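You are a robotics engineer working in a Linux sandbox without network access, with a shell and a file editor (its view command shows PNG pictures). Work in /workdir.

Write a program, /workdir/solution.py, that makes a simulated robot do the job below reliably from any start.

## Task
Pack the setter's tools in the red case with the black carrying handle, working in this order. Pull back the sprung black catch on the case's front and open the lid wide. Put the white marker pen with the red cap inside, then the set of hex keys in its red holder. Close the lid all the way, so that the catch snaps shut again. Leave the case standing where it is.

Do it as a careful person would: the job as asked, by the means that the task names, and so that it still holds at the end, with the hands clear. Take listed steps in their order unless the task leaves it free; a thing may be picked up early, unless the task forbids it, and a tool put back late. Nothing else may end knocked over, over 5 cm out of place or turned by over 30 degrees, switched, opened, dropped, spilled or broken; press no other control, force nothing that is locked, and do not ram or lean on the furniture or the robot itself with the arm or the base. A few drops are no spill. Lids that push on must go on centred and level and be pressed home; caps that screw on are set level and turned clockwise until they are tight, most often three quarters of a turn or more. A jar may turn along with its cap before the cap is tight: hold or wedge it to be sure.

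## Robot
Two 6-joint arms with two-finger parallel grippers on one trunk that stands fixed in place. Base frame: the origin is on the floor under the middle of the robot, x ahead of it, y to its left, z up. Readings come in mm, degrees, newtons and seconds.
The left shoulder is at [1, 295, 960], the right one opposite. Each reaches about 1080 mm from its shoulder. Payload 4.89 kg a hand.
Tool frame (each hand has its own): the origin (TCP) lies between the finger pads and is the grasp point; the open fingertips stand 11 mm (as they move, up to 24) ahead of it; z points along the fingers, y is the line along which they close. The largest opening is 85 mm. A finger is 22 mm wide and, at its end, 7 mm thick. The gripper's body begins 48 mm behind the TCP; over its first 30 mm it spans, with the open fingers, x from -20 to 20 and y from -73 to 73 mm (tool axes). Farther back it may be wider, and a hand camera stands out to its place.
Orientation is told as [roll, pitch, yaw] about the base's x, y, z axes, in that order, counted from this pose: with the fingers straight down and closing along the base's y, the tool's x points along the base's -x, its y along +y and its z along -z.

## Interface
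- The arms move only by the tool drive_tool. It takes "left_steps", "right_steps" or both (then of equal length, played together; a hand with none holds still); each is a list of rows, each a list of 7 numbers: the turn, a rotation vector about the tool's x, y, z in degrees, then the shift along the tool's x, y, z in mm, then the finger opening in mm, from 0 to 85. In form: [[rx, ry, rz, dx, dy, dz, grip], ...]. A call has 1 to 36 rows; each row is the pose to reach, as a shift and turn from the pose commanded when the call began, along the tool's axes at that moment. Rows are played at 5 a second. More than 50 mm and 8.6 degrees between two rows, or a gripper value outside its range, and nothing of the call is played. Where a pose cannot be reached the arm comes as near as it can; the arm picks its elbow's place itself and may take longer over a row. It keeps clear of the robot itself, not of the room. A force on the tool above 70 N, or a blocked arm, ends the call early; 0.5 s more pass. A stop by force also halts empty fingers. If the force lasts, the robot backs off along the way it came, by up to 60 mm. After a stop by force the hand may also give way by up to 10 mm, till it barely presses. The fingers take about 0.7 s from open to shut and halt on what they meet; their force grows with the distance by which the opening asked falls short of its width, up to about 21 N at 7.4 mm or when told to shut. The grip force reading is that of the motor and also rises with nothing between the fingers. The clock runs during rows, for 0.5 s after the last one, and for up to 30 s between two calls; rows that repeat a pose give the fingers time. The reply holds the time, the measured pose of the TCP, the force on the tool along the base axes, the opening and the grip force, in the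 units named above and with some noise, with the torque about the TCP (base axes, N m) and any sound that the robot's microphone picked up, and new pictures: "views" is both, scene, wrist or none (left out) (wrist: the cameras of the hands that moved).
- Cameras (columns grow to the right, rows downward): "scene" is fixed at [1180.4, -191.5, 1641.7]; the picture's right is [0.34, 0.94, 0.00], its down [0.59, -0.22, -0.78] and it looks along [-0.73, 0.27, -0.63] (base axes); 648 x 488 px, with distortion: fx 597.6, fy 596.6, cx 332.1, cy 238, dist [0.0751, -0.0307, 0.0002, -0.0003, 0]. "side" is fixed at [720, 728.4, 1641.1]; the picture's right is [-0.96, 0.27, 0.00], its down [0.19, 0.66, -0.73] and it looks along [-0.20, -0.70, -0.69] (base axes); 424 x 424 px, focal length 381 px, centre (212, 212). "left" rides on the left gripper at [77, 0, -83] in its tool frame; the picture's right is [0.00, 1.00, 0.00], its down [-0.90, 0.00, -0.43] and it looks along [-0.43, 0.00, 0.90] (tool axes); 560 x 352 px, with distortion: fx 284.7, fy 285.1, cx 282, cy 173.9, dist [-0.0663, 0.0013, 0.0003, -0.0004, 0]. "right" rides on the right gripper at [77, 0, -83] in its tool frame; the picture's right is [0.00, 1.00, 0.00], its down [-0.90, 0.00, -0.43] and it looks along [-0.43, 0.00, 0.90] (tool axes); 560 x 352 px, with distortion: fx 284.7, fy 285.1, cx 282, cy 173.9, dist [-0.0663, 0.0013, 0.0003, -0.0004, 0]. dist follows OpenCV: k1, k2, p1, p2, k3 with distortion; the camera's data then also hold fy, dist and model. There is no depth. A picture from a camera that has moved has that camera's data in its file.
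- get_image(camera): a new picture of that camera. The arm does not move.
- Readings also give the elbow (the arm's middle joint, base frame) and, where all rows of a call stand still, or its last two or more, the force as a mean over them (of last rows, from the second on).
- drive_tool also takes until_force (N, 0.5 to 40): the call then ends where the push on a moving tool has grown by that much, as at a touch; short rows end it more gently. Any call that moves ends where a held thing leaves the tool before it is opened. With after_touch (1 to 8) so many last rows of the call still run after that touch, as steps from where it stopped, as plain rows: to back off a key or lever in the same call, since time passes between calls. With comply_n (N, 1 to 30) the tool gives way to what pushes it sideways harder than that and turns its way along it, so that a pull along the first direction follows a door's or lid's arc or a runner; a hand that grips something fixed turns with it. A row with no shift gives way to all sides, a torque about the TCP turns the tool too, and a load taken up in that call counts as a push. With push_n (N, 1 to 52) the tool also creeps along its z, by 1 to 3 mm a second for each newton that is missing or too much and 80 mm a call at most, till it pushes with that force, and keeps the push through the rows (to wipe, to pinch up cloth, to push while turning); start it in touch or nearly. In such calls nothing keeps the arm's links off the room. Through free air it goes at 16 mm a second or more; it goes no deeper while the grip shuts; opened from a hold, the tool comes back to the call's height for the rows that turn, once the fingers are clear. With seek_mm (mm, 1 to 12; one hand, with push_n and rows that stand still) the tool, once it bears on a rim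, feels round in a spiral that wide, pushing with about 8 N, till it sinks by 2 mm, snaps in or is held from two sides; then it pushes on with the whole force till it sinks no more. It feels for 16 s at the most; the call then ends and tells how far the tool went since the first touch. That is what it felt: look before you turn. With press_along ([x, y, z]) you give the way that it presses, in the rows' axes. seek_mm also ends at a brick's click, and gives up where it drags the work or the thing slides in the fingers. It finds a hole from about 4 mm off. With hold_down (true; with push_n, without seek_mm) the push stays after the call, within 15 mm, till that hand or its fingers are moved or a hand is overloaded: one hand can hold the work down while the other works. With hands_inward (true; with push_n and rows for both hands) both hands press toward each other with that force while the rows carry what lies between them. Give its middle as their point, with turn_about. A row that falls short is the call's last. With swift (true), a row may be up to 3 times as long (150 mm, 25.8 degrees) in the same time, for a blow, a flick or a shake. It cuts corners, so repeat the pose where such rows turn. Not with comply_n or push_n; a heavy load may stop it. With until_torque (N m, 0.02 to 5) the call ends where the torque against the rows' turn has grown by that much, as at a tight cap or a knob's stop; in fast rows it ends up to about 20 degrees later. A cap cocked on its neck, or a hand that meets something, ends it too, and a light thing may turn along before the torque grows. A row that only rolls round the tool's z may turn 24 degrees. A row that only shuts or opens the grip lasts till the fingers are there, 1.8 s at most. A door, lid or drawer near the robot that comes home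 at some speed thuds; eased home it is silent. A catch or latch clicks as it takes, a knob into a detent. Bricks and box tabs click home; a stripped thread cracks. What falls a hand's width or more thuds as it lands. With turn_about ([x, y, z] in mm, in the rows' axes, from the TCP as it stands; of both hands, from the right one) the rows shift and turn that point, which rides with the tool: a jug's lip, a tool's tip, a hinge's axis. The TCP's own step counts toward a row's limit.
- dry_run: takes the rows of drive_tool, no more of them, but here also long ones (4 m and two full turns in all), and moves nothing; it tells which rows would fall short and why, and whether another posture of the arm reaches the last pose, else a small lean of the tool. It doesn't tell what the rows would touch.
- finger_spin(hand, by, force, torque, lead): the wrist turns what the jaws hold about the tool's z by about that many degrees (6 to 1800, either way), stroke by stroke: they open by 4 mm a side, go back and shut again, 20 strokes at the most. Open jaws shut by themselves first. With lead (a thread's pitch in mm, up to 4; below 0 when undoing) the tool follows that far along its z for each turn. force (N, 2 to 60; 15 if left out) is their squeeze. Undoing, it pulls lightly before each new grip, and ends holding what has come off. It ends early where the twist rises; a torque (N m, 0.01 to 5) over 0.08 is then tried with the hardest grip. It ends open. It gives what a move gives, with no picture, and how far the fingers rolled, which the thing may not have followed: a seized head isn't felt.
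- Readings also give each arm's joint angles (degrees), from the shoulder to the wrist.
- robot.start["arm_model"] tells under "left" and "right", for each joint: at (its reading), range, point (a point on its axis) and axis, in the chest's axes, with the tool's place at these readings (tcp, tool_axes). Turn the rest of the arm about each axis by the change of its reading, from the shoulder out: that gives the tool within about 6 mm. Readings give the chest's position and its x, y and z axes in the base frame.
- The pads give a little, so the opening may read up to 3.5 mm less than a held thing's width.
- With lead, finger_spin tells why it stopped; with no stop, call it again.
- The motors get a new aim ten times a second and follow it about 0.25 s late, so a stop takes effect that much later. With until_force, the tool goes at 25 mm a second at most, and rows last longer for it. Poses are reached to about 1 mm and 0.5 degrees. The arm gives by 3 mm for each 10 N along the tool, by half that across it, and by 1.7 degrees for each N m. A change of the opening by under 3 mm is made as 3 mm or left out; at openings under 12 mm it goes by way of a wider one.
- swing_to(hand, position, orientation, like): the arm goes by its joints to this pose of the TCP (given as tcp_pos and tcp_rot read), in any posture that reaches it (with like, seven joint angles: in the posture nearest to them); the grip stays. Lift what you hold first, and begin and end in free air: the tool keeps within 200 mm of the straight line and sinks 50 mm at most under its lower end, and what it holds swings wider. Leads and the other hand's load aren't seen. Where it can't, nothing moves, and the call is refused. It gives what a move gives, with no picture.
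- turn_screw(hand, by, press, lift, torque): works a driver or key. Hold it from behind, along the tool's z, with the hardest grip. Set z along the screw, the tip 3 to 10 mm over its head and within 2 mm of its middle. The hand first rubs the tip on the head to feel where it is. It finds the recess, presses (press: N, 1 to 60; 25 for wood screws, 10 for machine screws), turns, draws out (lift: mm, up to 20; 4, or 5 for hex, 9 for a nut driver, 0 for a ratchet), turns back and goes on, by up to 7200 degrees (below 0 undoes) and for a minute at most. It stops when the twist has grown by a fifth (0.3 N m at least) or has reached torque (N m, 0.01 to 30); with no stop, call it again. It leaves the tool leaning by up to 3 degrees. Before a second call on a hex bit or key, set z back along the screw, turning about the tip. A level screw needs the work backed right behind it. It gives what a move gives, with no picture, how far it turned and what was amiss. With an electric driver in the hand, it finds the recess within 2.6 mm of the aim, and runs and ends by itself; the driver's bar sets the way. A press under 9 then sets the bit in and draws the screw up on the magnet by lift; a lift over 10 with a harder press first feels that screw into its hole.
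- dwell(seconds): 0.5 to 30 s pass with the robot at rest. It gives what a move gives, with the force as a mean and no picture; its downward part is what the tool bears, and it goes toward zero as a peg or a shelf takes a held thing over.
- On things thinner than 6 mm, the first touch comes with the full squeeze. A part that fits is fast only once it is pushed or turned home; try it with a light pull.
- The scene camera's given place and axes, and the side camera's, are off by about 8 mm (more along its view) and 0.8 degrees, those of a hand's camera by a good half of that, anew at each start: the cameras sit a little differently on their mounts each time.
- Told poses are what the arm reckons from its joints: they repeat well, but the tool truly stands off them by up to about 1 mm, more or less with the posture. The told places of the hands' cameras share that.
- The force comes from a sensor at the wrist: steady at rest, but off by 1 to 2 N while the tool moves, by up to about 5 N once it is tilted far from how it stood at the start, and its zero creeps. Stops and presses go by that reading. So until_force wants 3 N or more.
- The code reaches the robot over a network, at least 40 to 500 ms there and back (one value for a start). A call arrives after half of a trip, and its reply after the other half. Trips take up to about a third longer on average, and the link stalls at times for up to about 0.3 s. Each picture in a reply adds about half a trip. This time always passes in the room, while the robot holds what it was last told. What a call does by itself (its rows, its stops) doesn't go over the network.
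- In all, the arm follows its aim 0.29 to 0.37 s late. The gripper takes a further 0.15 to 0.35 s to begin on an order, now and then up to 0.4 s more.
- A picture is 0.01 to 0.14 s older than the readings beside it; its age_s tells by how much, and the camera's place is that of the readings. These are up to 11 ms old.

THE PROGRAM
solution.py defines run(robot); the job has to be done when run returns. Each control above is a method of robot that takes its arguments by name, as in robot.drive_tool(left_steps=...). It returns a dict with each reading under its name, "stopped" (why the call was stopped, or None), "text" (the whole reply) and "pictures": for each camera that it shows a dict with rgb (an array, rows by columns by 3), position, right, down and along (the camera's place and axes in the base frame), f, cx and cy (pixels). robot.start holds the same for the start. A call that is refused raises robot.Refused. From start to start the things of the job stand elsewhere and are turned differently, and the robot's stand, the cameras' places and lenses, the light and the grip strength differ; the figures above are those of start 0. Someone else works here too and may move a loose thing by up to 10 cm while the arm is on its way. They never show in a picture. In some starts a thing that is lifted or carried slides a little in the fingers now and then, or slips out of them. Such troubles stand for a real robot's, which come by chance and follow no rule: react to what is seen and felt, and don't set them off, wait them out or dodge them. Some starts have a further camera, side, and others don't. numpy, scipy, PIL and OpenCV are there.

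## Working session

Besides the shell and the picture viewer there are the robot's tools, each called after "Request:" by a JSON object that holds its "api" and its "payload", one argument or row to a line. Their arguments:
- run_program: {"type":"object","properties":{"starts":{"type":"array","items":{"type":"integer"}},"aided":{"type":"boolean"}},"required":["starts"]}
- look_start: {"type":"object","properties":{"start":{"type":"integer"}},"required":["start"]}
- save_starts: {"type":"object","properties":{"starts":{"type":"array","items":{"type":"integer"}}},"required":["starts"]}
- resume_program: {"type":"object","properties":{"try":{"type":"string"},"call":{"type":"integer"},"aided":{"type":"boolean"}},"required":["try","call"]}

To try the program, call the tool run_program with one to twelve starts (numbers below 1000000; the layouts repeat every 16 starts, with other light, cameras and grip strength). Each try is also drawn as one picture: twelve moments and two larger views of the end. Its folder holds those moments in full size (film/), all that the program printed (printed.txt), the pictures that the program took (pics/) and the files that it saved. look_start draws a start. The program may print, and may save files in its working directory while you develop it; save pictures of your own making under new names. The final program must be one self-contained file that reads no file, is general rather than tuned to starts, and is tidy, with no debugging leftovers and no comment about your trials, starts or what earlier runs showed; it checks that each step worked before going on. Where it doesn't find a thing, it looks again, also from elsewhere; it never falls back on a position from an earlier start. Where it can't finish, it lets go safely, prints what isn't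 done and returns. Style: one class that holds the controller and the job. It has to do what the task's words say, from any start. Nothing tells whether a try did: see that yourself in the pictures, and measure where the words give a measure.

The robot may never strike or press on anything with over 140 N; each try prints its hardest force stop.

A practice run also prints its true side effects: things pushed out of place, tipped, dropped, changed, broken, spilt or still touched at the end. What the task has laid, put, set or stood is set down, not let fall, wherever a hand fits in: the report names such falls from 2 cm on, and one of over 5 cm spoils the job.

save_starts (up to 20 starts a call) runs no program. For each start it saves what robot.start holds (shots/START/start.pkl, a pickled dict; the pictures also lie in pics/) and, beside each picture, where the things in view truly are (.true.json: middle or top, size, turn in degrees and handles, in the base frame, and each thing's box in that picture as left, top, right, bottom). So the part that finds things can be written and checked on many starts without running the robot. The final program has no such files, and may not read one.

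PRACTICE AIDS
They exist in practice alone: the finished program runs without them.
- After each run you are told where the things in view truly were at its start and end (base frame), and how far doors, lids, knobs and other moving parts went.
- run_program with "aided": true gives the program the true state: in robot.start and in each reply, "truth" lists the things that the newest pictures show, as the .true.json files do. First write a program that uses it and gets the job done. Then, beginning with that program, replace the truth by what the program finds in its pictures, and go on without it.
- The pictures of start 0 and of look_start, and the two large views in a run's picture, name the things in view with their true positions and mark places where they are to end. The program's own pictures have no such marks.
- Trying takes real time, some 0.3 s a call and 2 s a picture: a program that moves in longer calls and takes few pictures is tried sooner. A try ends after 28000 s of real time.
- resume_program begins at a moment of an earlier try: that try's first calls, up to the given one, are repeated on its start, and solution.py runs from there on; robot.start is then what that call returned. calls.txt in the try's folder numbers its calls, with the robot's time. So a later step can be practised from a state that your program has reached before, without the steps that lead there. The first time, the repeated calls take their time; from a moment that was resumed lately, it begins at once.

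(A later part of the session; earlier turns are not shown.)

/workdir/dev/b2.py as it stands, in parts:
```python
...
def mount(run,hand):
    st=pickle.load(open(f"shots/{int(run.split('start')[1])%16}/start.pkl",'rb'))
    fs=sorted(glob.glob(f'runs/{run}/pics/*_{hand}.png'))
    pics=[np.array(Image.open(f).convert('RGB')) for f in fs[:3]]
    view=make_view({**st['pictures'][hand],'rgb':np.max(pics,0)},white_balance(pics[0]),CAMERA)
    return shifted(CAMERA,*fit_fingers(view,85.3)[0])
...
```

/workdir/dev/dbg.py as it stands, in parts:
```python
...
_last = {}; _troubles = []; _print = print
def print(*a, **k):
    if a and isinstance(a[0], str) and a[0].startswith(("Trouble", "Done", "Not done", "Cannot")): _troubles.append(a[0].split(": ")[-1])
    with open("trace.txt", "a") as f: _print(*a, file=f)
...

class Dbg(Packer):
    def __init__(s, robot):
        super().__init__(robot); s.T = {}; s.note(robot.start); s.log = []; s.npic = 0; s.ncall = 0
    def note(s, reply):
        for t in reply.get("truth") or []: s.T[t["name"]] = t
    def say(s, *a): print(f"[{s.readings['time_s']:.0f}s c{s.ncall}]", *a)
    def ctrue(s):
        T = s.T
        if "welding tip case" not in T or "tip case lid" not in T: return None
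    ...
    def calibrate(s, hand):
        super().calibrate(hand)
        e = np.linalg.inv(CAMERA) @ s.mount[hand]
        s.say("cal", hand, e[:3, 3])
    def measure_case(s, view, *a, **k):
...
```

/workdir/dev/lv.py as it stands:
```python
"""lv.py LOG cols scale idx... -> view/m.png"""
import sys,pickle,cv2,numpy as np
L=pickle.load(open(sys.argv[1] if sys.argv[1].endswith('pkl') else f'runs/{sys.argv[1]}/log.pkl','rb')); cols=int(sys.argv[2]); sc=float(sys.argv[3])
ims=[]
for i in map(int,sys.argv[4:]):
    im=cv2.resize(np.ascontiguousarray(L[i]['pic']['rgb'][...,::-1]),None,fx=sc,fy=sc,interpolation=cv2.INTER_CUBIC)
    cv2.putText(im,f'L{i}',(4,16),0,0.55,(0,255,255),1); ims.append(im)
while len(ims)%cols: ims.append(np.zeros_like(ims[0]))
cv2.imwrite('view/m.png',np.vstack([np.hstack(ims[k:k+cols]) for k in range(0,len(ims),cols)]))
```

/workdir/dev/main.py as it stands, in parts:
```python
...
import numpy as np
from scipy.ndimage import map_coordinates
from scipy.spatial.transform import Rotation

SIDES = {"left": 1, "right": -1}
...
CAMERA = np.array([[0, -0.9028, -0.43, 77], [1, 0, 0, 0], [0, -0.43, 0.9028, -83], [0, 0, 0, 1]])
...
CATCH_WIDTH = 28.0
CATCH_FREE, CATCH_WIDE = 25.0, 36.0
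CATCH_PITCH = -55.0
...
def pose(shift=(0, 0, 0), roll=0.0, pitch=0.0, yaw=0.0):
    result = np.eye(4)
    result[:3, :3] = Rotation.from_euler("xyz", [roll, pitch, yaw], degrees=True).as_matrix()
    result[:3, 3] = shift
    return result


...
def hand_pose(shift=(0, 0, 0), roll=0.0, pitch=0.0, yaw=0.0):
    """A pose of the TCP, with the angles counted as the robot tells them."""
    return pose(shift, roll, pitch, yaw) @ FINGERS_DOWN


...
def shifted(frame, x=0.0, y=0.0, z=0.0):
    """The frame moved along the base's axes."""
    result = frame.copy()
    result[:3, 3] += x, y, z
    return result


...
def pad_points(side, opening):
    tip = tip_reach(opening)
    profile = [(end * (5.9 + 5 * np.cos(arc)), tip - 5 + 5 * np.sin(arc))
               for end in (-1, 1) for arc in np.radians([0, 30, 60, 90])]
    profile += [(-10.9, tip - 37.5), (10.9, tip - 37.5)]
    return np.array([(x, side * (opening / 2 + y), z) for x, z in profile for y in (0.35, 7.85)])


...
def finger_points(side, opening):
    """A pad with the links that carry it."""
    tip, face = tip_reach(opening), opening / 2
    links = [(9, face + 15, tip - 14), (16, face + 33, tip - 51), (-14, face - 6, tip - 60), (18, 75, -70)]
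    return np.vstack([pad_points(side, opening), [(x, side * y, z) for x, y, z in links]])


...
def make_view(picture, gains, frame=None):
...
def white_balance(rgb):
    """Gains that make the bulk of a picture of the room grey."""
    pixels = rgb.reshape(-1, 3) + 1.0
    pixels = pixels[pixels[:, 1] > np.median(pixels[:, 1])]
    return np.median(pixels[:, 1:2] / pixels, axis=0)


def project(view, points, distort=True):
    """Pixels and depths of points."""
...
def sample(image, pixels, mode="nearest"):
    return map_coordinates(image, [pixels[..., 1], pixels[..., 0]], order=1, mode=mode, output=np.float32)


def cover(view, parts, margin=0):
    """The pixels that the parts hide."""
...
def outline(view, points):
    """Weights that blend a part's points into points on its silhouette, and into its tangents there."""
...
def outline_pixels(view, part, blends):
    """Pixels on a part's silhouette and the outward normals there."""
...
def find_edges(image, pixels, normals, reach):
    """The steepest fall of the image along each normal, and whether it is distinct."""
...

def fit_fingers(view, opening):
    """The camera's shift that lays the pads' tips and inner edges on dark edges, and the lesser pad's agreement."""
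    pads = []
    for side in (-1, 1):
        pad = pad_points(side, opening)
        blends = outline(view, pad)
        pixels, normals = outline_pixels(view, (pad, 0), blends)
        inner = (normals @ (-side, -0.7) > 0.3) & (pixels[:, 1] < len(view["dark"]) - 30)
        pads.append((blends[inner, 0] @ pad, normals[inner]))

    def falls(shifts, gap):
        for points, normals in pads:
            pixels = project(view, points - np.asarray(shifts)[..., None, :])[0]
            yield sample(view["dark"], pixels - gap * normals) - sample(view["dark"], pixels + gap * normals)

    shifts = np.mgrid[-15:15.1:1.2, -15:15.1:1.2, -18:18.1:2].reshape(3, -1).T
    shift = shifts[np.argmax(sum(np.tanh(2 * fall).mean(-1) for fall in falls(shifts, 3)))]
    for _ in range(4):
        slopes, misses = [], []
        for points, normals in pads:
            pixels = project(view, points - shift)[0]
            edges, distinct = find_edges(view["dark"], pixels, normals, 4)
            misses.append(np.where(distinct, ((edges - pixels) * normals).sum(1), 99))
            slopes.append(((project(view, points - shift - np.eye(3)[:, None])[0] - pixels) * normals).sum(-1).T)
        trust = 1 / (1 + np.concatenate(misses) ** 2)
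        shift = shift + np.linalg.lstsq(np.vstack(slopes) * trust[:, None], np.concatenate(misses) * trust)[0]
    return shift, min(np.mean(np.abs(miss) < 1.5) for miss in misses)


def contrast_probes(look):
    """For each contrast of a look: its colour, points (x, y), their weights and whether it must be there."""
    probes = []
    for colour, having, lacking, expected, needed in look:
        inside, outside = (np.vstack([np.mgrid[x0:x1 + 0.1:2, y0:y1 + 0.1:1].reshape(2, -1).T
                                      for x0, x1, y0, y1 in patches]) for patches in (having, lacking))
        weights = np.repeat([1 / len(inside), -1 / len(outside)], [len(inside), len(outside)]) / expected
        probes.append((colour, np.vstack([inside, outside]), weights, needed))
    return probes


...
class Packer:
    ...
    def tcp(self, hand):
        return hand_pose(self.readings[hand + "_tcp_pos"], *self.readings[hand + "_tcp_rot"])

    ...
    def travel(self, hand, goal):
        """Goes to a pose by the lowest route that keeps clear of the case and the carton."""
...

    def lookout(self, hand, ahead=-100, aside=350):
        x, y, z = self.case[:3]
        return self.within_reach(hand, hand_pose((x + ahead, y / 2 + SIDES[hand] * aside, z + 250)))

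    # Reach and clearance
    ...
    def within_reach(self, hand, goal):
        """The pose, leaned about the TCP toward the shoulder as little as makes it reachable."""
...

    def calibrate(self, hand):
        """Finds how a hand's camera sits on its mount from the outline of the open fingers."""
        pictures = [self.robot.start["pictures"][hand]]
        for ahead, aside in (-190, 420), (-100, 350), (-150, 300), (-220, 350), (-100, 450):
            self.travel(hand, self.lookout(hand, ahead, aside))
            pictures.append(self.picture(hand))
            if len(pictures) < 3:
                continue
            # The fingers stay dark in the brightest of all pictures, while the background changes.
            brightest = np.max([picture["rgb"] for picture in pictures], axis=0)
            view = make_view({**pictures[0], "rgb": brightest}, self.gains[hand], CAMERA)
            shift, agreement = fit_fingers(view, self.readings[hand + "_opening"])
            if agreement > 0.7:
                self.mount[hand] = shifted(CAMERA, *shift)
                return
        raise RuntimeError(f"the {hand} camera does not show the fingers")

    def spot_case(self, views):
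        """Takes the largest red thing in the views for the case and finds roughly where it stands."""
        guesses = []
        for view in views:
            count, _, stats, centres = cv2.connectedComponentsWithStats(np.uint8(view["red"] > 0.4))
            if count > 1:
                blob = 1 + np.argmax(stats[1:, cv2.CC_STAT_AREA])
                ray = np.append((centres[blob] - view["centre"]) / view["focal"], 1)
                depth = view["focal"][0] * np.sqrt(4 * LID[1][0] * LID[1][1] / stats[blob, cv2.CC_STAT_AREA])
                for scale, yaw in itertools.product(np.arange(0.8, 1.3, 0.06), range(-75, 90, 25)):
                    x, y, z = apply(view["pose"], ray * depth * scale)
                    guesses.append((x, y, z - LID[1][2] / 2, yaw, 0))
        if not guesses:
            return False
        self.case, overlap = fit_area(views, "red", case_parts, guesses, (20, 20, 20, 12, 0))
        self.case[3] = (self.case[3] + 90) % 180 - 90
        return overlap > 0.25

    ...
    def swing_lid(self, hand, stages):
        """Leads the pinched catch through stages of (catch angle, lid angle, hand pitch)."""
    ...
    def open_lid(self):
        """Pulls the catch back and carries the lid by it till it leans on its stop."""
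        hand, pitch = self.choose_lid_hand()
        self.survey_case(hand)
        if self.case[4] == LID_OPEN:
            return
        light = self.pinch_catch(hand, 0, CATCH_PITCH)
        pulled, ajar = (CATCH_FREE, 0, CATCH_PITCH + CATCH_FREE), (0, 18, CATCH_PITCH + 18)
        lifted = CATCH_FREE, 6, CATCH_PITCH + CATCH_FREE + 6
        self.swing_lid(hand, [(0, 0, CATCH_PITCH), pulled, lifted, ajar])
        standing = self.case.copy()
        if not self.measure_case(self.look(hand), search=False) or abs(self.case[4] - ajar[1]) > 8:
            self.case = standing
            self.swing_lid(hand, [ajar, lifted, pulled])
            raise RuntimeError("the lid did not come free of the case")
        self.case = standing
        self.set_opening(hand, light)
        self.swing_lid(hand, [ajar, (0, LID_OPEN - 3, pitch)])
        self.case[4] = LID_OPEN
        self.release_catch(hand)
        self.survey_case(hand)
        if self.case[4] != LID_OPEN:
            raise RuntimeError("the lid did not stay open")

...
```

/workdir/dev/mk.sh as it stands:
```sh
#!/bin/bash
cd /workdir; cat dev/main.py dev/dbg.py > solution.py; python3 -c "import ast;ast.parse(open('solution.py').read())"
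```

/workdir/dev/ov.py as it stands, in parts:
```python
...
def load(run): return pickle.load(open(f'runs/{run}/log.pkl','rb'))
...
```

```bash
cd /workdir && cut -c1-190 runs/017_start102/trace.txt | grep -v feel | head -70
```

```text
[8s c4] cal left [ 0.1 -0.8 -4.3]
[15s c8] cal right [-4.4  1.4  2.4]
[24s c13] case L2 True [664.4  15.3 947.6  10.8   1.2] 0.96 lid true -0.0
[29s c15] case L3 True [665.   16.5 949.8  11.6   0. ] 0.92 lid true -0.0
[29s c15] carton [650.   -3.5 949.8  -1.2]
[34s c18] case L4 True [663.7  15.3 949.8  10.7  -0.4] 0.93 lid true -0.0
[38s c20] case L5 True [664.7  16.3 949.8  11.2   0. ] 0.95 lid true -0.0
[45s c23] open left 0 -> 28.0 23.2
[51s c25] case L6 True [665.4  15.5 949.8  11.2  18.8] 0.71 lid true 17.7
[53s c26] open left 22.3 -> 28.0 13.7
[62s c28] open left 50.0 -> 50.4 0.0
[67s c31] case L7 True [664.6  13.8 949.8  11.4 100.3] 0.94 lid true 100.0
[74s c34] find L8 marker pen ('bench', array([666.9, 332.5, 828.8]), -23.0, 1.0, 7.17) true ([666.0, 334.0, 829.0], -23.0)
[74s c34] grasp ('left', array([668.7, 331.7, 846.2]), array([ -0.,   0., -23.]), 38.5)
[82s c37] find L9 marker pen ('bench', array([666.7, 333.7, 828.8]), -23.0, 1.0, 8.59) true ([666.0, 334.0, 829.0], -23.0)
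[82s c37] grasp ('left', array([668.6, 332.9, 846.2]), array([ -0.,   0., -23.]), 38.5)
[87s c40] find L10 marker pen ('bench', array([667.1, 334.4, 828.8]), -23.0, 1.0, 8.89) true ([666.0, 334.0, 829.0], -23.0)
[87s c40] grasp ('left', array([668.9, 333.7, 846.2]), array([ -0.,   0., -23.]), 38.5)
[98s c45] open left 0 -> 16.8 22.6
[99s c46] seat L12 [ 1.  0. 17.] -> [ 1.  0. 16.] tilt -0.3 True true [ 1.3 -1.5 16.8]
[99s c46] place [ 0.6 31.2 28.9] [ -0.   0. -50.] room 17.5
[110s c49] seat L13 [ 1.  0. 16.] -> [ 1.  0. 16.] tilt -0.3 True true [ 1.9 -1.4 17.1]
[110s c49] case L13 True [663.   15.  949.8  11.4 100. ] 0.79 lid true 100.0
[117s c51] open left 25.8 -> 25.6 0.0
[124s c54] case L14 True [664.2  13.7 949.8  11.4 100.1] 0.93 lid true 100.0
[128s c56] find L15 marker pen ('case', array([657.7,  43.7, 962.3]), -39.0, 1.0, 9.26) true ([657.0, 45.0, 963.0], -39.0)
[134s c59] find L16 hex key set ('bench', array([ 509.5, -305.3,  833.8]), -163.2, 1.0, 7.84) true ([515.0, -305.0, 834.0], -164.0)
[134s c59] grasp ('right', array([ 509.5, -305.3,  847.4]), array([ 0. , -0. , 16.8]), 58.0)
[144s c62] find L17 hex key set ('bench', array([ 511.5, -305.3,  833.8]), -163.2, 1.0, 8.63) true ([515.0, -305.0, 834.0], -164.0)
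[144s c62] grasp ('right', array([ 511.5, -305.3,  847.4]), array([ 0. , -0. , 16.8]), 58.0)
[149s c65] find L18 hex key set ('bench', array([ 512.5, -305.3,  833.8]), -163.2, 1.0, 9.36) true ([515.0, -305.0, 834.0], -164.0)
[149s c65] grasp ('right', array([ 512.5, -305.3,  847.4]), array([ 0. , -0. , 16.8]), 58.0)
[160s c70] open right 0 -> 36.0 22.6
[161s c71] seat L20 [ 0.4  0.  12.8] -> [ 0.4  0.  12.7] tilt -3.1 True true [-2.  -0.5 11.8]
[161s c71] place [ -8.2 -43.8  30.3] [  0.  -3. -40.] room 9.4
[172s c74] seat L21 [ 0.4  0.  12.7] -> [ 1.1  0.  11.7] tilt -3.1 True true [-2.  -0.3 12. ]
[172s c74] case L21 True [661.3  17.3 949.8  11.4 100. ] 0.76 lid true 100.0
[178s c76] open right 45.0 -> 45.6 0.1
[185s c79] case L22 True [660.1  14.  949.8  10.6  92.5] 0.75 lid true 100.0
[189s c81] find L23 hex key set ('case', array([664.1, -31. , 967.3]), 151.8, 1.0, 9.86) true ([667.0, -31.0, 968.0], 152.0)
[194s c84] case L24 True [659.9  14.2 949.8  11.   99.5] 0.74 lid true 100.0
[198s c86] case L25 False [659.9  14.2 949.8  11.  100. ] 0.51 lid true 100.0
Trouble closing the lid: the case is not where it was.
[203s c89] case L26 True [659.9  13.9 949.8  11.   98.7] 0.71 lid true 100.0
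[207s c91] case L27 False [659.9  13.9 949.8  11.  100. ] 0.51 lid true 100.0
Trouble closing the lid: the case is not where it was.
[212s c94] case L28 True [660.3  14.1 949.8  10.7  92.4] 0.89 lid true 100.0
[216s c96] case L29 False [660.3  14.1 949.8  10.7 100. ] 0.5 lid true 100.0
Trouble closing the lid: the case is not where it was.
[221s c99] case L30 True [659.6  14.5 949.8  11.2  92.5] 0.86 lid true 100.0
[225s c101] case L31 False [659.6  14.5 949.8  11.2 100. ] 0.51 lid true 100.0
Trouble closing the lid: the case is not where it was.
[230s c104] case L32 True [660.3  14.3 949.8  10.7  92.2] 0.84 lid true 100.0
[234s c106] case L33 False [660.3  14.3 949.8  10.7 100. ] 0.5 lid true 100.0
Trouble closing the lid: the case is not where it was.
[239s c109] case L34 True [660.4  14.3 949.8  10.9  93. ] 0.88 lid true 100.0
[242s c111] case L35 False [660.4  14.3 949.8  10.9 100. ] 0.51 lid true 100.0
Trouble closing the lid: the case is not where it was.
Not done: closing the lid, clearing the hands.
[242s c111] cpu 13 packed {'marker pen': array([-0.4, 30.7, 12.5]), 'hex key set': array([ -4.4, -45. ,  17.5])}
```

```bash
cd /workdir && cat > dev/t5.py <<'EOF'
import sys,pickle,glob,time,json; sys.path.insert(0,'dev')
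from ov import *
from PIL import Image
def pic(f):
    d=json.load(open(f[:-4]+'.json')); d['rgb']=np.array(Image.open(f).convert('RGB')); return d
ims=[]
for a in sys.argv[1:]:
    run,hand=a.split(':')
    fs=sorted(glob.glob(f'runs/{run}/pics/*_{hand}.png'))[:3]
    pics=[pic(f) for f in fs]
    br=np.max([p['rgb'] for p in pics],0); view=make_view({**pics[0],'rgb':br},white_balance(pics[0]['rgb']),CAMERA)
    sh,ag=fit_fingers(view,85.3); print(run,hand,CAMERA[:3,:3].T@sh,round(ag,2))
    s=4; im=cv2.resize(np.clip(br[...,::-1]*1.8,0,255).astype(np.uint8),None,fx=s,fy=s,interpolation=cv2.INTER_CUBIC)
    for side in (-1,1):
        pad=pad_points(side,85.3); b=outline(view,pad); px,n=outline_pixels(view,(pad,0),b)
        inner=(n@(-side,-0.7)>0.3)&(px[:,1]<322); P=project(view,b[inner,0]@pad-sh)[0]
        ed,ok=find_edges(view['dark'],P,n[inner],4)
        for p,q,o in zip(P,ed,ok):
            cv2.circle(im,tuple(np.int32((p+.5)*s)),3,(0,255,0) if o and np.linalg.norm(p-q)<1.5 else (0,255,255) if o else (255,255,0),-1)
    ims.append(im[210*s:,80*s:480*s])
cv2.imwrite('view/m.png',np.vstack(ims))
EOF
python3 dev/t5.py 016_start101:left 016_start102:right
```

```text
016_start101 left [-0.8 -1.5 12.7] 0.43
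016_start102 right [-4.4  1.4  2.2] 0.96
```

View /workdir/view/m.png

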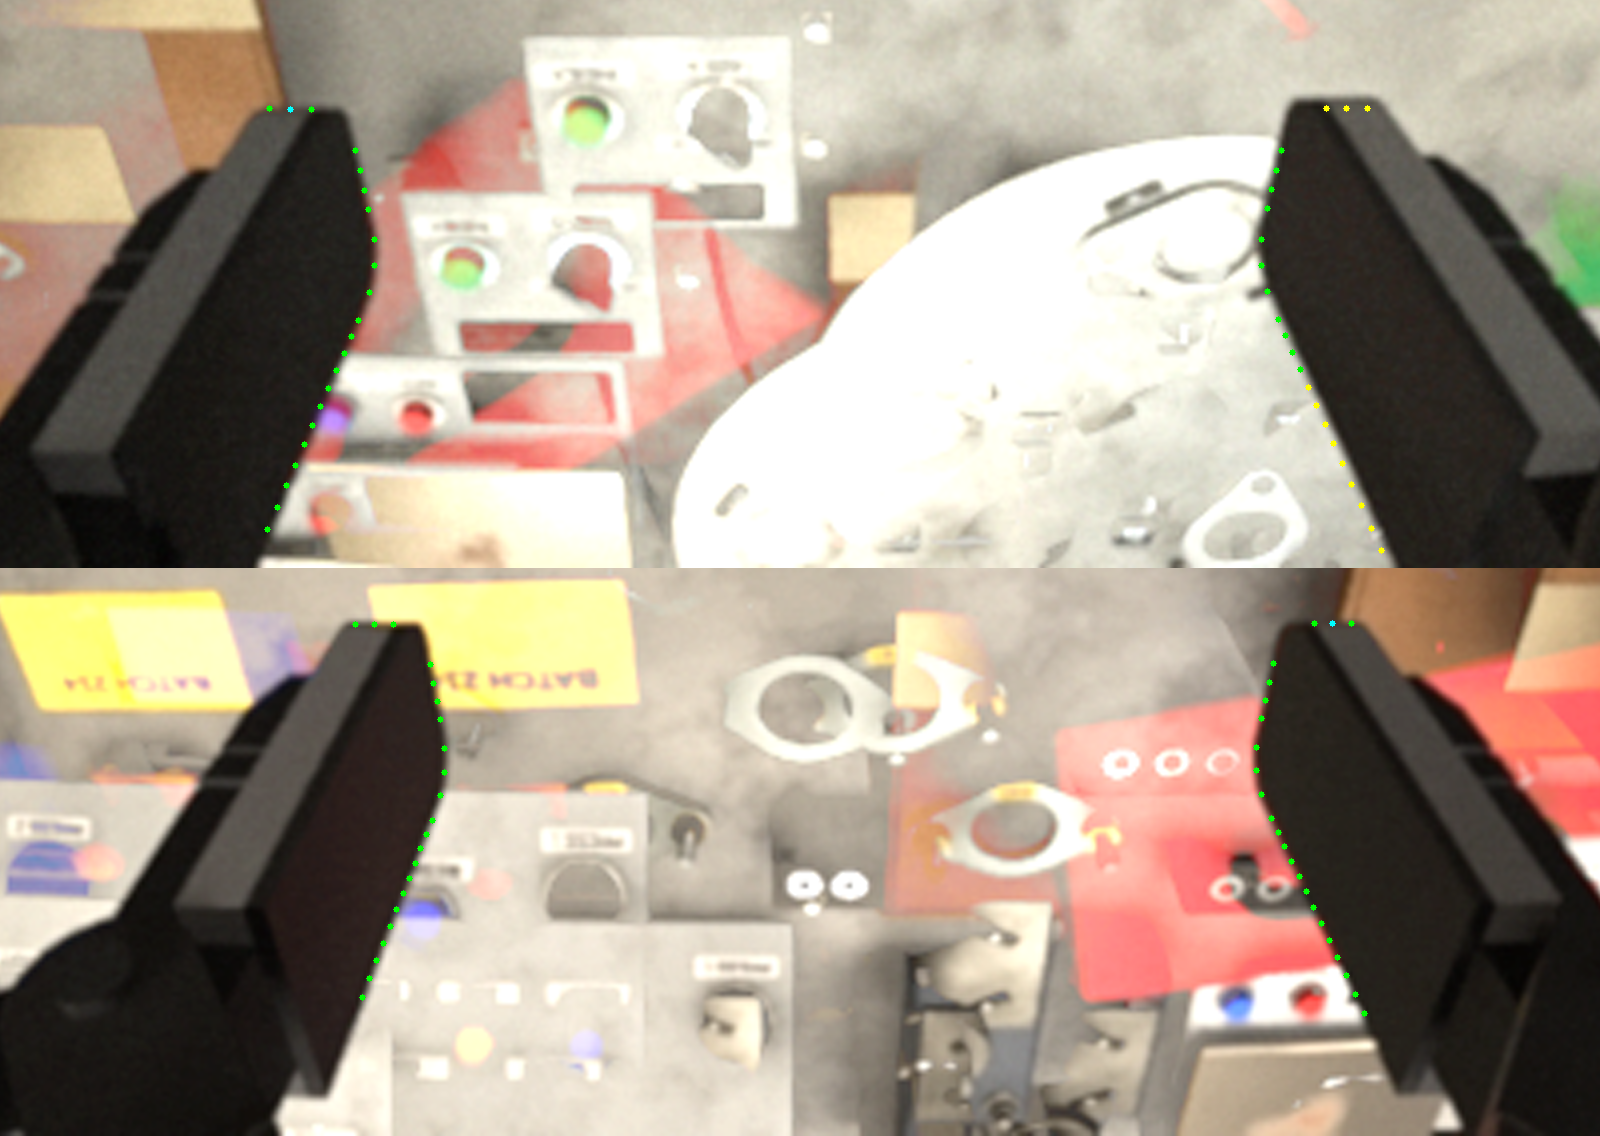

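```bash
cd /workdir && python3 -c "
import cv2,scipy,numpy; print(cv2.__version__,scipy.__version__,numpy.__version__,hasattr(cv2,'SIFT_create'))"; head -14 runs/017_start102/calls.txt | cut -c1-200
```

```text
4.12.0 1.16.1 2.3.5 True
1 2.8 s drive_tool
2 4.0 s drive_tool
3 6.3 s drive_tool
4 7.6 s drive_tool
5 10.5 s drive_tool
6 11.8 s drive_tool
7 14.0 s drive_tool
8 15.3 s drive_tool
9 16.8 s drive_tool
10 18.2 s drive_tool
11 19.6 s drive_tool
12 22.9 s drive_tool
13 24.2 s drive_tool
14 27.4 s drive_tool
```

```bash
cd /workdir && python3 - <<'EOF'
import re
s=open('dev/main.py').read()
a=s.index('def fit_fingers(view, opening):'); b=s.index('def contrast_probes(look):')
new='''def shared_rays(view, pictures):
    """For pairs of pictures from one camera: their numbers and the rays, in its axes, to spots that both show."""
    sift, lens, spots = cv2.SIFT_create(1500, contrastThreshold=0.015), np.diag([*view["focal"], 1]), []
    lens[:2, 2] = view["centre"]
    for picture in pictures:
        points, marks = sift.detectAndCompute(cv2.cvtColor(picture["rgb"], cv2.COLOR_RGB2GRAY), np.uint8(view["free"]))
        flat = cv2.undistortPoints(cv2.KeyPoint_convert(points), lens, np.array(view["dist"], float))
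        spots.append((cv2.convertPointsToHomogeneous(flat)[:, 0], marks))
    for i, j in itertools.combinations(range(len(spots)), 2):
        matches = [(best.queryIdx, best.trainIdx) for best, second in
                   cv2.BFMatcher().knnMatch(spots[i][1], spots[j][1], k=2) if best.distance < 0.7 * second.distance]
        if matches:
            yield i, j, *(spots[k][0][list(indices)] for k, indices in zip((i, j), zip(*matches)))


def fit_mount(view, opening, pictures, tcps):
    """A camera's pose on its hand, and the share of the lesser pad's outline that bears it out.

    The view shows the fingers, whose outline fixes the camera's place. The pictures,
    taken at the given TCP poses, fix its direction: rays to one spot have to meet.
    """
    pads, pairs = [], list(shared_rays(view, pictures))
    for side in (-1, 1):
        pad = pad_points(side, opening)
        blends = outline(view, pad)
        pixels, normals = outline_pixels(view, (pad, 0), blends)
        inner = (normals @ (-side, -0.7) > 0.3) & (pixels[:, 1] < len(view["dark"]) - 30)
        pads.append((blends[inner, 0] @ pad, normals[inner], np.full(inner.sum(), side)))
    points, normals, sides = map(np.concatenate, zip(*pads))

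    def mounted(values):
        return {**view, "pose": shifted(CAMERA, *values[:3]) @ pose((0, 0, 0), *values[3:])}

    def misses(values, edges, distinct):
        cameras, gaps = np.array(tcps) @ mounted(values)["pose"], []
        for i, j, first, second in pairs:
            planes = np.cross(cameras[j, :3, 3] - cameras[i, :3, 3], first @ cameras[i, :3, :3].T)
            gaps.append((planes * (second @ cameras[j, :3, :3].T)).sum(1) / (np.linalg.norm(planes, axis=1) + 1e-6))
        outside = ((project(mounted(values), points)[0] - edges) * normals).sum(1)
        return np.concatenate([np.where(distinct, outside, 9), *(0.5 * view["focal"][0] * gap for gap in gaps),
                               values / (20, 20, 20, 1.5, 1.5, 1.5)])

    shifts = np.mgrid[-15:15.1:1.2, -15:15.1:1.2, -20:20.1:2].reshape(3, -1).T
    pixels = project(view, points - shifts[:, None])[0]
    falls = sample(view["dark"], pixels - 3 * normals) - sample(view["dark"], pixels + 3 * normals)
    values = np.append(shifts[np.argmax(np.tanh(2 * falls).sum(1))], np.zeros(3))
    for scale in (2, 1, 0.5):
        edges = find_edges(view["dark"], project(mounted(values), points)[0], normals, 4)
        values = least_squares(misses, values, loss="cauchy", f_scale=scale, args=edges).x
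    agrees = np.abs(misses(values, *edges)[:len(points)]) < 1.5
    return mounted(values)["pose"], min(agrees[sides == side].mean() for side in (-1, 1))


'''
s=s[:a]+new+s[b:]
s=s.replace("from scipy.ndimage import map_coordinates\n","from scipy.ndimage import map_coordinates\nfrom scipy.optimize import least_squares\n")
a=s.index('    def calibrate(self, hand):'); b=s.index('    def spot_case(self, views):')
s=s[:a]+'''    def calibrate(self, hand):
        """Finds how a hand's camera sits on its mount from pictures of its side of the bench."""
        pictures, tcps = [], []
        for place in (-170, 270, 35), (-170, 440, -35), (-60, 350, 0), (-220, 350, 0), (-100, 450, 0), (-100, 350, 0):
            self.travel(hand, self.lookout(hand, *place))
            pictures.append(self.picture(hand))
            tcps.append(self.tcp(hand))
            if len(pictures) < 3:
                continue
            # The fingers stay dark in the brightest of all pictures, while the background changes.
            brightest = np.max([picture["rgb"] for picture in pictures], axis=0)
            view, opening = make_view({**pictures[0], "rgb": brightest}, self.gains[hand], CAMERA), self.readings[hand + "_opening"]
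            view["free"] = ~cover(view, [(finger_points(side, opening), 0) for side in (-1, 1)], 15)
            self.mount[hand], agreement = fit_mount(view, opening, pictures, tcps)
            if agreement > 0.7:
                return
        raise RuntimeError(f"the {hand} camera does not show the fingers")

'''+s[b:]
s=s.replace('''    def lookout(self, hand, ahead=-100, aside=350):
        x, y, z = self.case[:3]
        return self.within_reach(hand, hand_pose((x + ahead, y / 2 + SIDES[hand] * aside, z + 250)))
''','''    def lookout(self, hand, ahead=-100, aside=350, turn=0):
        x, y, z = self.case[:3]
        return self.within_reach(hand, hand_pose((x + ahead, y / 2 + SIDES[hand] * aside, z + 250), yaw=SIDES[hand] * turn))
''')
s=s.replace("CATCH_FREE, CATCH_WIDE = 25.0, 36.0","CATCH_FREE, CATCH_WIDE = 32.0, 36.0")
s=s.replace("        self.swing_lid(hand, [(0, 0, CATCH_PITCH), pulled, lifted, ajar])\n","        self.swing_lid(hand, [(0, 0, CATCH_PITCH), pulled])\n        self.swing_lid(hand, [pulled, lifted, ajar])\n")
open('dev/main.py','w').write(s)
d=open('dev/dbg.py').read()
d=d.replace('''s.say("cal", hand, e[:3, 3])''','''s.say("cal", hand, e[:3, 3], "rot", [round(float(x), 2) for x in Rotation.from_matrix(e[:3, :3]).as_rotvec(degrees=True)], _last.get("mount"))''')
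d=d.replace('''class Dbg(Packer):''','''_fit_mount = fit_mount; _shared = shared_rays
def shared_rays(*a):
    r = list(_shared(*a)); _last["pairs"] = [len(q[2]) for q in r]; return r
def fit_mount(*a):
    r = _fit_mount(*a); _last["mount"] = (round(float(r[1]), 2), _last["pairs"]); _pickle.dump((a[1:], r), open(f"cal{int(a[3][0][1, 3] > 0)}.pkl", "wb")); return r

class Dbg(Packer):''')
open('dev/dbg.py','w').write(d)
EOF
dev/mk.sh
```

```text
(no output)
```

Request:
{"api": "run_program", "payload": {
  "starts": [101,102],
  "aided": true
}}

```text
start 101: the program ran to its end; ended at 286 s after 121 calls; force stops 0; side effects: none; picture: runs/018_start101/film.png
truly, at the start (base frame, mm): tip case lid middle [624.0, -16.0, 1026.0], turned to -0.0 degrees (shut 0.0, open 100.0); marker pen middle [581.0, 311.0, 829.0], turned 46.0 degrees; welding tip case middle [625.0, -14.0, 983.0], turned -49.0 degrees; hex key set middle [605.0, -487.0, 834.0], turned 23.0 degrees; tip case catch middle [564.0, -66.0, 1003.0], turned to -0.0 degrees (shut 0.0, open 40.0)
truly, at the end (base frame, mm): tip case lid middle [620.0, -17.0, 1026.0], turned to -0.0 degrees (shut 0.0, open 100.0); marker pen middle [591.0, 7.0, 963.0], turned -10.0 degrees; welding tip case middle [622.0, -16.0, 983.0], turned -50.0 degrees; hex key set middle [647.0, -58.0, 968.0], turned -10.0 degrees; tip case catch middle [561.0, -68.0, 1003.0], turned to -0.0 degrees (shut 0.0, open 40.0); round table power switch middle [781.0, 302.0, 872.0], turned to 0.0 degrees (shut 0.0, open 90.0); round table index button middle [781.0, 241.0, 865.0], slid to -0.0 (shut 0.0, open 4.0)
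truly, parts that move: tip case lid turns from 0 (shut) to 100 (open) degrees: -0 at the start, -0 to 100 on the way, -0 at the end; tip case catch turns from 0 (shut) to 40 (open) degrees: -0 at the start, -0 to 38.6 on the way, -0 at the end; round table power switch turns from 0 (shut) to 90 (open) degrees: 0 at the start, 0 to 0 on the way, 0 at the end; round table index button slides from 0 (shut) to 4 (open) mm: -0 at the start, -0 to -0 on the way, -0 at the end; gauge plunger slides from 0 (shut) to 70 (open) mm: 0 at the start, 0 to 0 on the way, 0 at the end; first press button slides from 0 (shut) to 4 (open) mm: -0 at the start, -0 to -0 on the way, -0 at the end; reset button slides from 0 (shut) to 4 (open) mm: -0 at the start, -0 to -0 on the way, -0 at the end; jog button slides from 0 (shut) to 4 (open) mm: -0 at the start, -0 to -0 on the way, -0 at the end
the hex key set slipped out of the fingers. both tools are in the case and its catch is shut.

start 102: the program ran to its end; ended at 1008 s after 373 calls; force stops 0; side effects: none; picture: runs/018_start102/film.png
truly, at the start (base frame, mm): tip case lid middle [662.0, 17.0, 1026.0], turned to -0.0 degrees (shut 0.0, open 100.0); marker pen middle [666.0, 334.0, 829.0], turned -23.0 degrees; welding tip case middle [664.0, 17.0, 983.0], turned -79.0 degrees; hex key set middle [515.0, -305.0, 834.0], turned -164.0 degrees; tip case catch middle [585.0, 2.0, 1003.0], turned to -0.0 degrees (shut 0.0, open 40.0); taped carton middle [650.0, 0.0, 885.0], turned -90.0 degrees
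truly, at the end (base frame, mm): tip case lid middle [773.0, 38.0, 1084.0], turned to 100.0 degrees (shut 0.0, open 100.0); marker pen middle [669.0, 50.0, 963.0], turned -39.0 degrees; welding tip case middle [676.0, 19.0, 983.0], turned -79.0 degrees; hex key set middle [590.0, -267.0, 838.0], turned 179.0 degrees; bare studded flange middle [785.0, -415.0, 837.0], turned -98.0 degrees; taped carton middle [650.0, 0.0, 885.0], turned -90.0 degrees; brass nut middle [868.0, -254.0, 830.0], turned -87.0 degrees; studded test flange middle [870.0, -300.0, 837.0], turned -87.0 degrees; brass nut middle [872.0, -346.0, 830.0], turned -87.0 degrees; hole gauge middle [890.0, -160.0, 835.0], turned -90.0 degrees; index card middle [750.0, -565.0, 820.0], turned -88.0 degrees; tip case catch middle [764.0, 36.0, 1165.0], turned to -0.0 degrees (shut 0.0, open 40.0); round table power switch middle [781.0, 302.0, 872.0], turned to 0.0 degrees (shut 0.0, open 90.0); stud middle [918.0, -79.0, 827.0], turned 65.0 degrees; stud middle [891.0, -28.0, 827.0], turned -25.0 degrees; rubber stamp middle [840.0, -570.0, 859.0], turned -90.0 degrees
truly, parts that move: tip case lid turns from 0 (shut) to 100 (open) degrees: -0 at the start, -0 to 100 on the way, 100 at the end; tip case catch turns from 0 (shut) to 40 (open) degrees: -0 at the start, -0 to 30.3 on the way, -0 at the end; round table power switch turns from 0 (shut) to 90 (open) degrees: 0 at the start, 0 to 0 on the way, 0 at the end; round table index button slides from 0 (shut) to 4 (open) mm: -0 at the start, -0 to -0 on the way, -0 at the end; gauge plunger slides from 0 (shut) to 70 (open) mm: 0 at the start, 0 to 0 on the way, 0 at the end; small round table turns from 0 (shut) to 360 (open) degrees: -0 at the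 start, -0 to -0 on the way, -0 at the end; upper bench drawer slides from 0 (shut) to 360 (open) mm: 0 at the start, 0 to 0 on the way, 0 at the end; first press button slides from 0 (shut) to 4 (open) mm: -0 at the start, -0 to -0 on the way, -0 at the end
urned in the fingers. the hex key set has turned in the fingers. the hex key set has turned in the fingers. the hex key set slipped out of the fingers. the hex key set sits badly in the fingers. the hex key set sits badly in the fingers. the hex key set has turned in the fingers. the hex key set sits badly in the fingers. the hex key set sits badly in the fingers. the hex key set sits badly in the fingers. the hex key set sits badly in the fingers. the hex key set sits badly in the fingers. the hex key set sits badly in the fingers. packing the hex key set, closing the lid, clearing the hands.
```

```bash
cd /workdir && for r in 018_start101 018_start102; do grep -E "cal |case L|find L|Trouble|seat" runs/$r/trace.txt | cut -c1-170 | sed 's/array//g' | head -42; echo; done
```

```text
[12s c6] cal left [-1.5 -1.  13. ] rot [0.05, 0.44, 0.49] (1.0, [16, 34, 39])
[25s c12] cal right [ 6.7  4.  -2.8] rot [-0.27, -0.08, -0.18] (1.0, [38, 58, 49])
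[34s c17] case L2 True [624.5 -15.3 947.1  40.6   1.7] 0.92 lid true -0.0
[38s c19] case L3 True [624.1 -15.6 949.6  40.7   0. ] 0.9 lid true -0.0
[43s c22] case L4 True [623.8 -16.3 949.6  40.6   0.4] 0.96 lid true -0.0
[47s c24] case L5 True [624.1 -15.6 949.6  40.5   0. ] 0.97 lid true -0.0
[61s c30] case L6 True [623.9 -15.  949.6  40.5  17.6] 0.88 lid true 17.5
[76s c36] case L7 True [623.3 -16.  949.6  40.1 100.1] 0.95 lid true 100.0
[82s c39] find L8 marker pen ('bench', ([579.2, 312.5, 828.6]), 45.5, 1.0, 7.74) true ([581.0, 311.0, 829.0], 46.0)
[93s c42] find L9 marker pen ('bench', ([580.6, 311.4, 828.6]), 45.5, 1.0, 8.79) true ([581.0, 311.0, 829.0], 46.0)
[98s c45] find L10 marker pen ('bench', ([581. , 311.4, 828.6]), 45.5, 1.0, 8.97) true ([581.0, 311.0, 829.0], 46.0)
[110s c51] seat L12 [ 2.   0.  17.4] -> [ 0.8  0.  17.6] tilt -5.1 True true [ 2.3 -1.3 17. ]
[122s c54] seat L13 [ 0.8  0.  17.6] -> [ 0.7  0.  17.6] tilt -6.1 True true [ 2.1 -1.6 17.2]
[122s c54] case L13 True [622.1 -15.6 949.6  40.1 100. ] 0.84 lid true 100.0
[136s c59] case L14 True [622.9 -15.9 949.6  40.3 100. ] 1.0 lid true 100.0
[139s c61] find L15 marker pen ('case', ([592.4,   9.1, 962.1]), -11.2, 1.0, 10.15) true ([593.0, 9.0, 963.0], -10.0)
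[146s c64] find L16 hex key set ('bench', ([ 604. , -489.1,  833.6]), 23.0, 1.0, 7.57) true ([605.0, -487.0, 834.0], 23.0)
[155s c67] find L17 hex key set ('bench', ([ 603. , -488.6,  833.6]), 23.0, 1.0, 8.71) true ([605.0, -487.0, 834.0], 23.0)
[160s c70] find L18 hex key set ('bench', ([ 603.5, -488.1,  833.6]), 23.0, 1.0, 9.5) true ([605.0, -487.0, 834.0], 23.0)
[172s c76] seat L20 [ 0.5  0.  12.9] -> [ 0.5  0.  12. ] tilt -0.9 True true [-1.5  0.2 12.2]
Trouble packing the hex key set: the hex key set slipped out of the fingers.
[189s c83] find L21 hex key set ('bench', ([ 629.4, -239.1,  833.6]), 4.8, 1.0, 7.53) true ([631.0, -237.0, 834.0], 5.0)
[205s c86] find L22 hex key set ('bench', ([ 630.4, -237.6,  833.6]), 4.8, 1.0, 9.48) true ([631.0, -237.0, 834.0], 5.0)
[210s c89] find L23 hex key set ('bench', ([ 629.9, -237.6,  833.6]), 4.8, 1.0, 9.7) true ([631.0, -237.0, 834.0], 5.0)
[222s c95] seat L25 [ 0.1  0.  13.1] -> [ 0.1  0.  12.6] tilt -0.8 True true [-1.   0.4 12.8]
[232s c98] seat L26 [ 0.1  0.  12.6] -> [ 1.6  0.  12.6] tilt -1.8 True true [-0.7  0.2 13. ]
[232s c98] case L26 True [622.3 -15.8 949.6  40.3 100. ] 0.64 lid true 100.0
[246s c103] case L27 True [623.3 -16.6 949.6  40.2 100.1] 0.95 lid true 100.0
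[249s c105] find L28 hex key set ('case', ([648.3, -58.6, 967.1]), -10.5, 1.0, 10.39) true ([648.0, -57.0, 968.0], -10.0)
[254s c108] case L29 True [623.6 -16.3 949.6  40.2 100.1] 0.94 lid true 100.0
[258s c110] case L30 True [622.9 -16.1 949.6  40.2 100. ] 0.81 lid true 100.0
[281s c119] case L31 True [620.9 -17.7 949.6  40.4  -0.8] 0.93 lid true -0.0

[13s c6] cal left [-0.3 -0.8 -4.3] rot [0.01, 0.29, 0.33] (1.0, [21, 27, 46])
[26s c12] cal right [-4.5  0.7  2.4] rot [-0.42, 0.03, -0.16] (1.0, [34, 38, 52])
[36s c17] case L2 True [664.7  16.9 947.1  10.4   1.3] 0.94 lid true -0.0
[40s c19] case L3 True [664.4  16.5 949.5   9.2   0. ] 0.83 lid true -0.0
[46s c22] case L4 True [663.1  16.8 949.5  10.7  -0.1] 0.96 lid true -0.0
[50s c24] case L5 True [665.   17.2 949.5  10.6   0. ] 0.94 lid true -0.0
[64s c30] case L6 True [664.5  17.1 949.5  10.6  19. ] 0.83 lid true 18.0
[80s c36] case L7 True [675.9  19.1 949.5  10.7  99.6] 0.9 lid true 100.0
[86s c39] find L8 marker pen ('bench', ([666.5, 334.4, 828.5]), -23.0, 1.0, 7.25) true ([666.0, 334.0, 829.0], -23.0)
[96s c42] find L9 marker pen ('bench', ([666.8, 335.1, 828.5]), -23.0, 1.0, 8.47) true ([666.0, 334.0, 829.0], -23.0)
[102s c45] find L10 marker pen ('bench', ([667.2, 334.8, 828.5]), -23.0, 1.0, 8.84) true ([666.0, 334.0, 829.0], -23.0)
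[114s c51] seat L12 [ 2.   0.  17.2] -> [ 2.   0.  16.2] tilt -0.0 True true [ 2.9 -1.  16.8]
[124s c54] seat L13 [ 2.   0.  16.2] -> [ 2.   0.  15.7] tilt -0.0 True true [ 2.9 -1.5 16.4]
[124s c54] case L13 True [674.8  19.  949.5  10.7 100. ] 0.83 lid true 100.0
[139s c59] case L14 True [675.8  18.9 949.5  10.7 100.4] 0.95 lid true 100.0
[143s c61] find L15 marker pen ('case', ([669.3,  50.4, 962. ]), -39.8, 1.0, 9.25) true ([669.0, 50.0, 963.0], -39.0)
[150s c64] find L16 hex key set ('bench', ([ 512.7, -305.8,  833.5]), -163.2, 1.0, 7.88) true ([515.0, -305.0, 834.0], -164.0)
[160s c67] find L17 hex key set ('bench', ([ 512.7, -305.3,  833.5]), -163.2, 1.0, 8.81) true ([515.0, -305.0, 834.0], -164.0)
[165s c70] find L18 hex key set ('bench', ([ 512.2, -305.3,  833.5]), -163.2, 1.0, 9.34) true ([515.0, -305.0, 834.0], -164.0)
[177s c76] seat L20 [-0.3  0.  12.9] -> [-1.1  0.  12.9] tilt -1.7 True true [-2.9 -0.7 11.9]
Trouble packing the hex key set: the hex key set slipped out of the fingers.
[190s c82] find L21 hex key set ('bench', ([ 523.6, -371.5,  837.5]), 179.3, 1.0, 6.63) true ([527.0, -371.0, 838.0], 179.0)
[204s c85] find L22 hex key set ('bench', ([ 524.1, -372.5,  837.5]), -180.0, 1.0, 6.86) true ([527.0, -371.0, 838.0], 179.0)
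[210s c88] find L23 hex key set ('bench', ([ 524.6, -372.5,  837.5]), 179.3, 1.0, 6.46) true ([527.0, -371.0, 838.0], 179.0)
[223s c94] seat L25 [0.  0.  9.4] -> [ 1.5  0.  13.4] tilt 0.0 True true [-2.2 -0.4  8.9]
[233s c97] seat L26 [ 1.5  0.  13.4] -> [ 1.5  0.  13.4] tilt 0.0 False true [-1.7  0.5 12.3]
Trouble packing the hex key set: the hex key set has turned in the fingers.
[257s c105] find L27 hex key set ('bench', ([ 523.6, -373.9,  837.5]), 179.3, 1.0, 6.61) true ([526.0, -373.0, 838.0], 179.0)
[274s c108] find L28 hex key set ('bench', ([ 523.6, -374.4,  837.5]), 179.3, 1.0, 6.9) true ([526.0, -373.0, 838.0], 179.0)
[280s c111] find L29 hex key set ('bench', ([ 523.6, -374.4,  837.5]), 179.3, 1.0, 6.47) true ([526.0, -373.0, 838.0], 179.0)
[292s c117] seat L31 [0.1 0.  9.6] -> [ 1.6  0.  12.6] tilt -0.2 True true [-2.4 -0.2  9. ]
[303s c120] seat L32 [ 1.6  0.  12.6] -> [ 1.6  0.  12.6] tilt -0.2 False true [-2.7  0.2  8.5]
Trouble packing the hex key set: the hex key set has turned in the fingers.
[326s c128] find L33 hex key set ('bench', ([ 524.5, -375.3,  837.5]), 179.3, 1.0, 6.75) true ([527.0, -374.0, 838.0], 179.0)
[342s c131] find L34 hex key set ('bench', ([ 525. , -375.8,  837.5]), 179.3, 1.0, 6.87) true ([527.0, -374.0, 838.0], 179.0)
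[348s c134] find L35 hex key set ('bench', ([ 524.5, -376.3,  837.5]), 179.3, 1.0, 6.51) true ([527.0, -374.0, 838.0], 179.0)
[360s c140] seat L37 [0.2 0.  9.3] -> [ 1.7  0.  13.3] tilt 0.1 True true [-2.2 -0.7  9.3]
[371s c143] seat L38 [ 1.7  0.  13.3] -> [ 1.7  0.  13.3] tilt 0.1 False true [-2.3 -0.2  9.4]
Trouble packing the hex key set: the hex key set has turned in the fingers.
[394s c151] find L39 hex key set ('bench', ([ 524.2, -377.9,  837.5]), 179.3, 1.0, 6.78) true ([527.0, -377.0, 838.0], 179.0)
[412s c154] find L40 hex key set ('bench', ([ 524.2, -378.4,  837.5]), 179.3, 1.0, 6.89) true ([527.0, -377.0, 838.0], 179.0)
[417s c157] find L41 hex key set ('bench', ([ 524.2, -378.4,  837.5]), 179.3, 1.0, 6.43) true ([527.0, -377.0, 838.0], 179.0)
```

```bash
cd /workdir && python3 dev/lv.py 018_start102 3 1 20 21 22 23 24 25 26 31 32; grep -E "open left|feel|heard" runs/018_start102/trace.txt | head -8;  grep -E "open left|feel|heard" runs/018_start101/trace.txt | head -5
```

```text
[54s c26] feel left 0.9 None [1.6, -0.4, -2.9]
[56s c27] open left 0 -> 28.0 22.5
[66s c31] open left 22.1 -> 28.0 22.6
[74s c33] open left 50.0 -> 50.8 0.0
[105s c46] feel left 0.4 None [0.3, -0.1, 0.6]
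[109s c48] feel left 2.8 touch [-0.2, -0.4, 0.5]
[112s c50] open left 0 -> 16.4 23.0
[130s c55] feel left 9.5 touch [-0.3, -0.4, 1.8]
[51s c26] feel left 0.8 None [0.4, -2.6, 2.7]
[101s c46] feel left 0.3 None [-0.1, 0.5, 0.2]
[105s c48] feel left 3.0 touch [0.1, 0.1, 0.6]
[108s c50] open left 0 -> 16.9 31.7
[126s c55] feel left 13.2 touch [-0.1, 0.7, 0.6]
```

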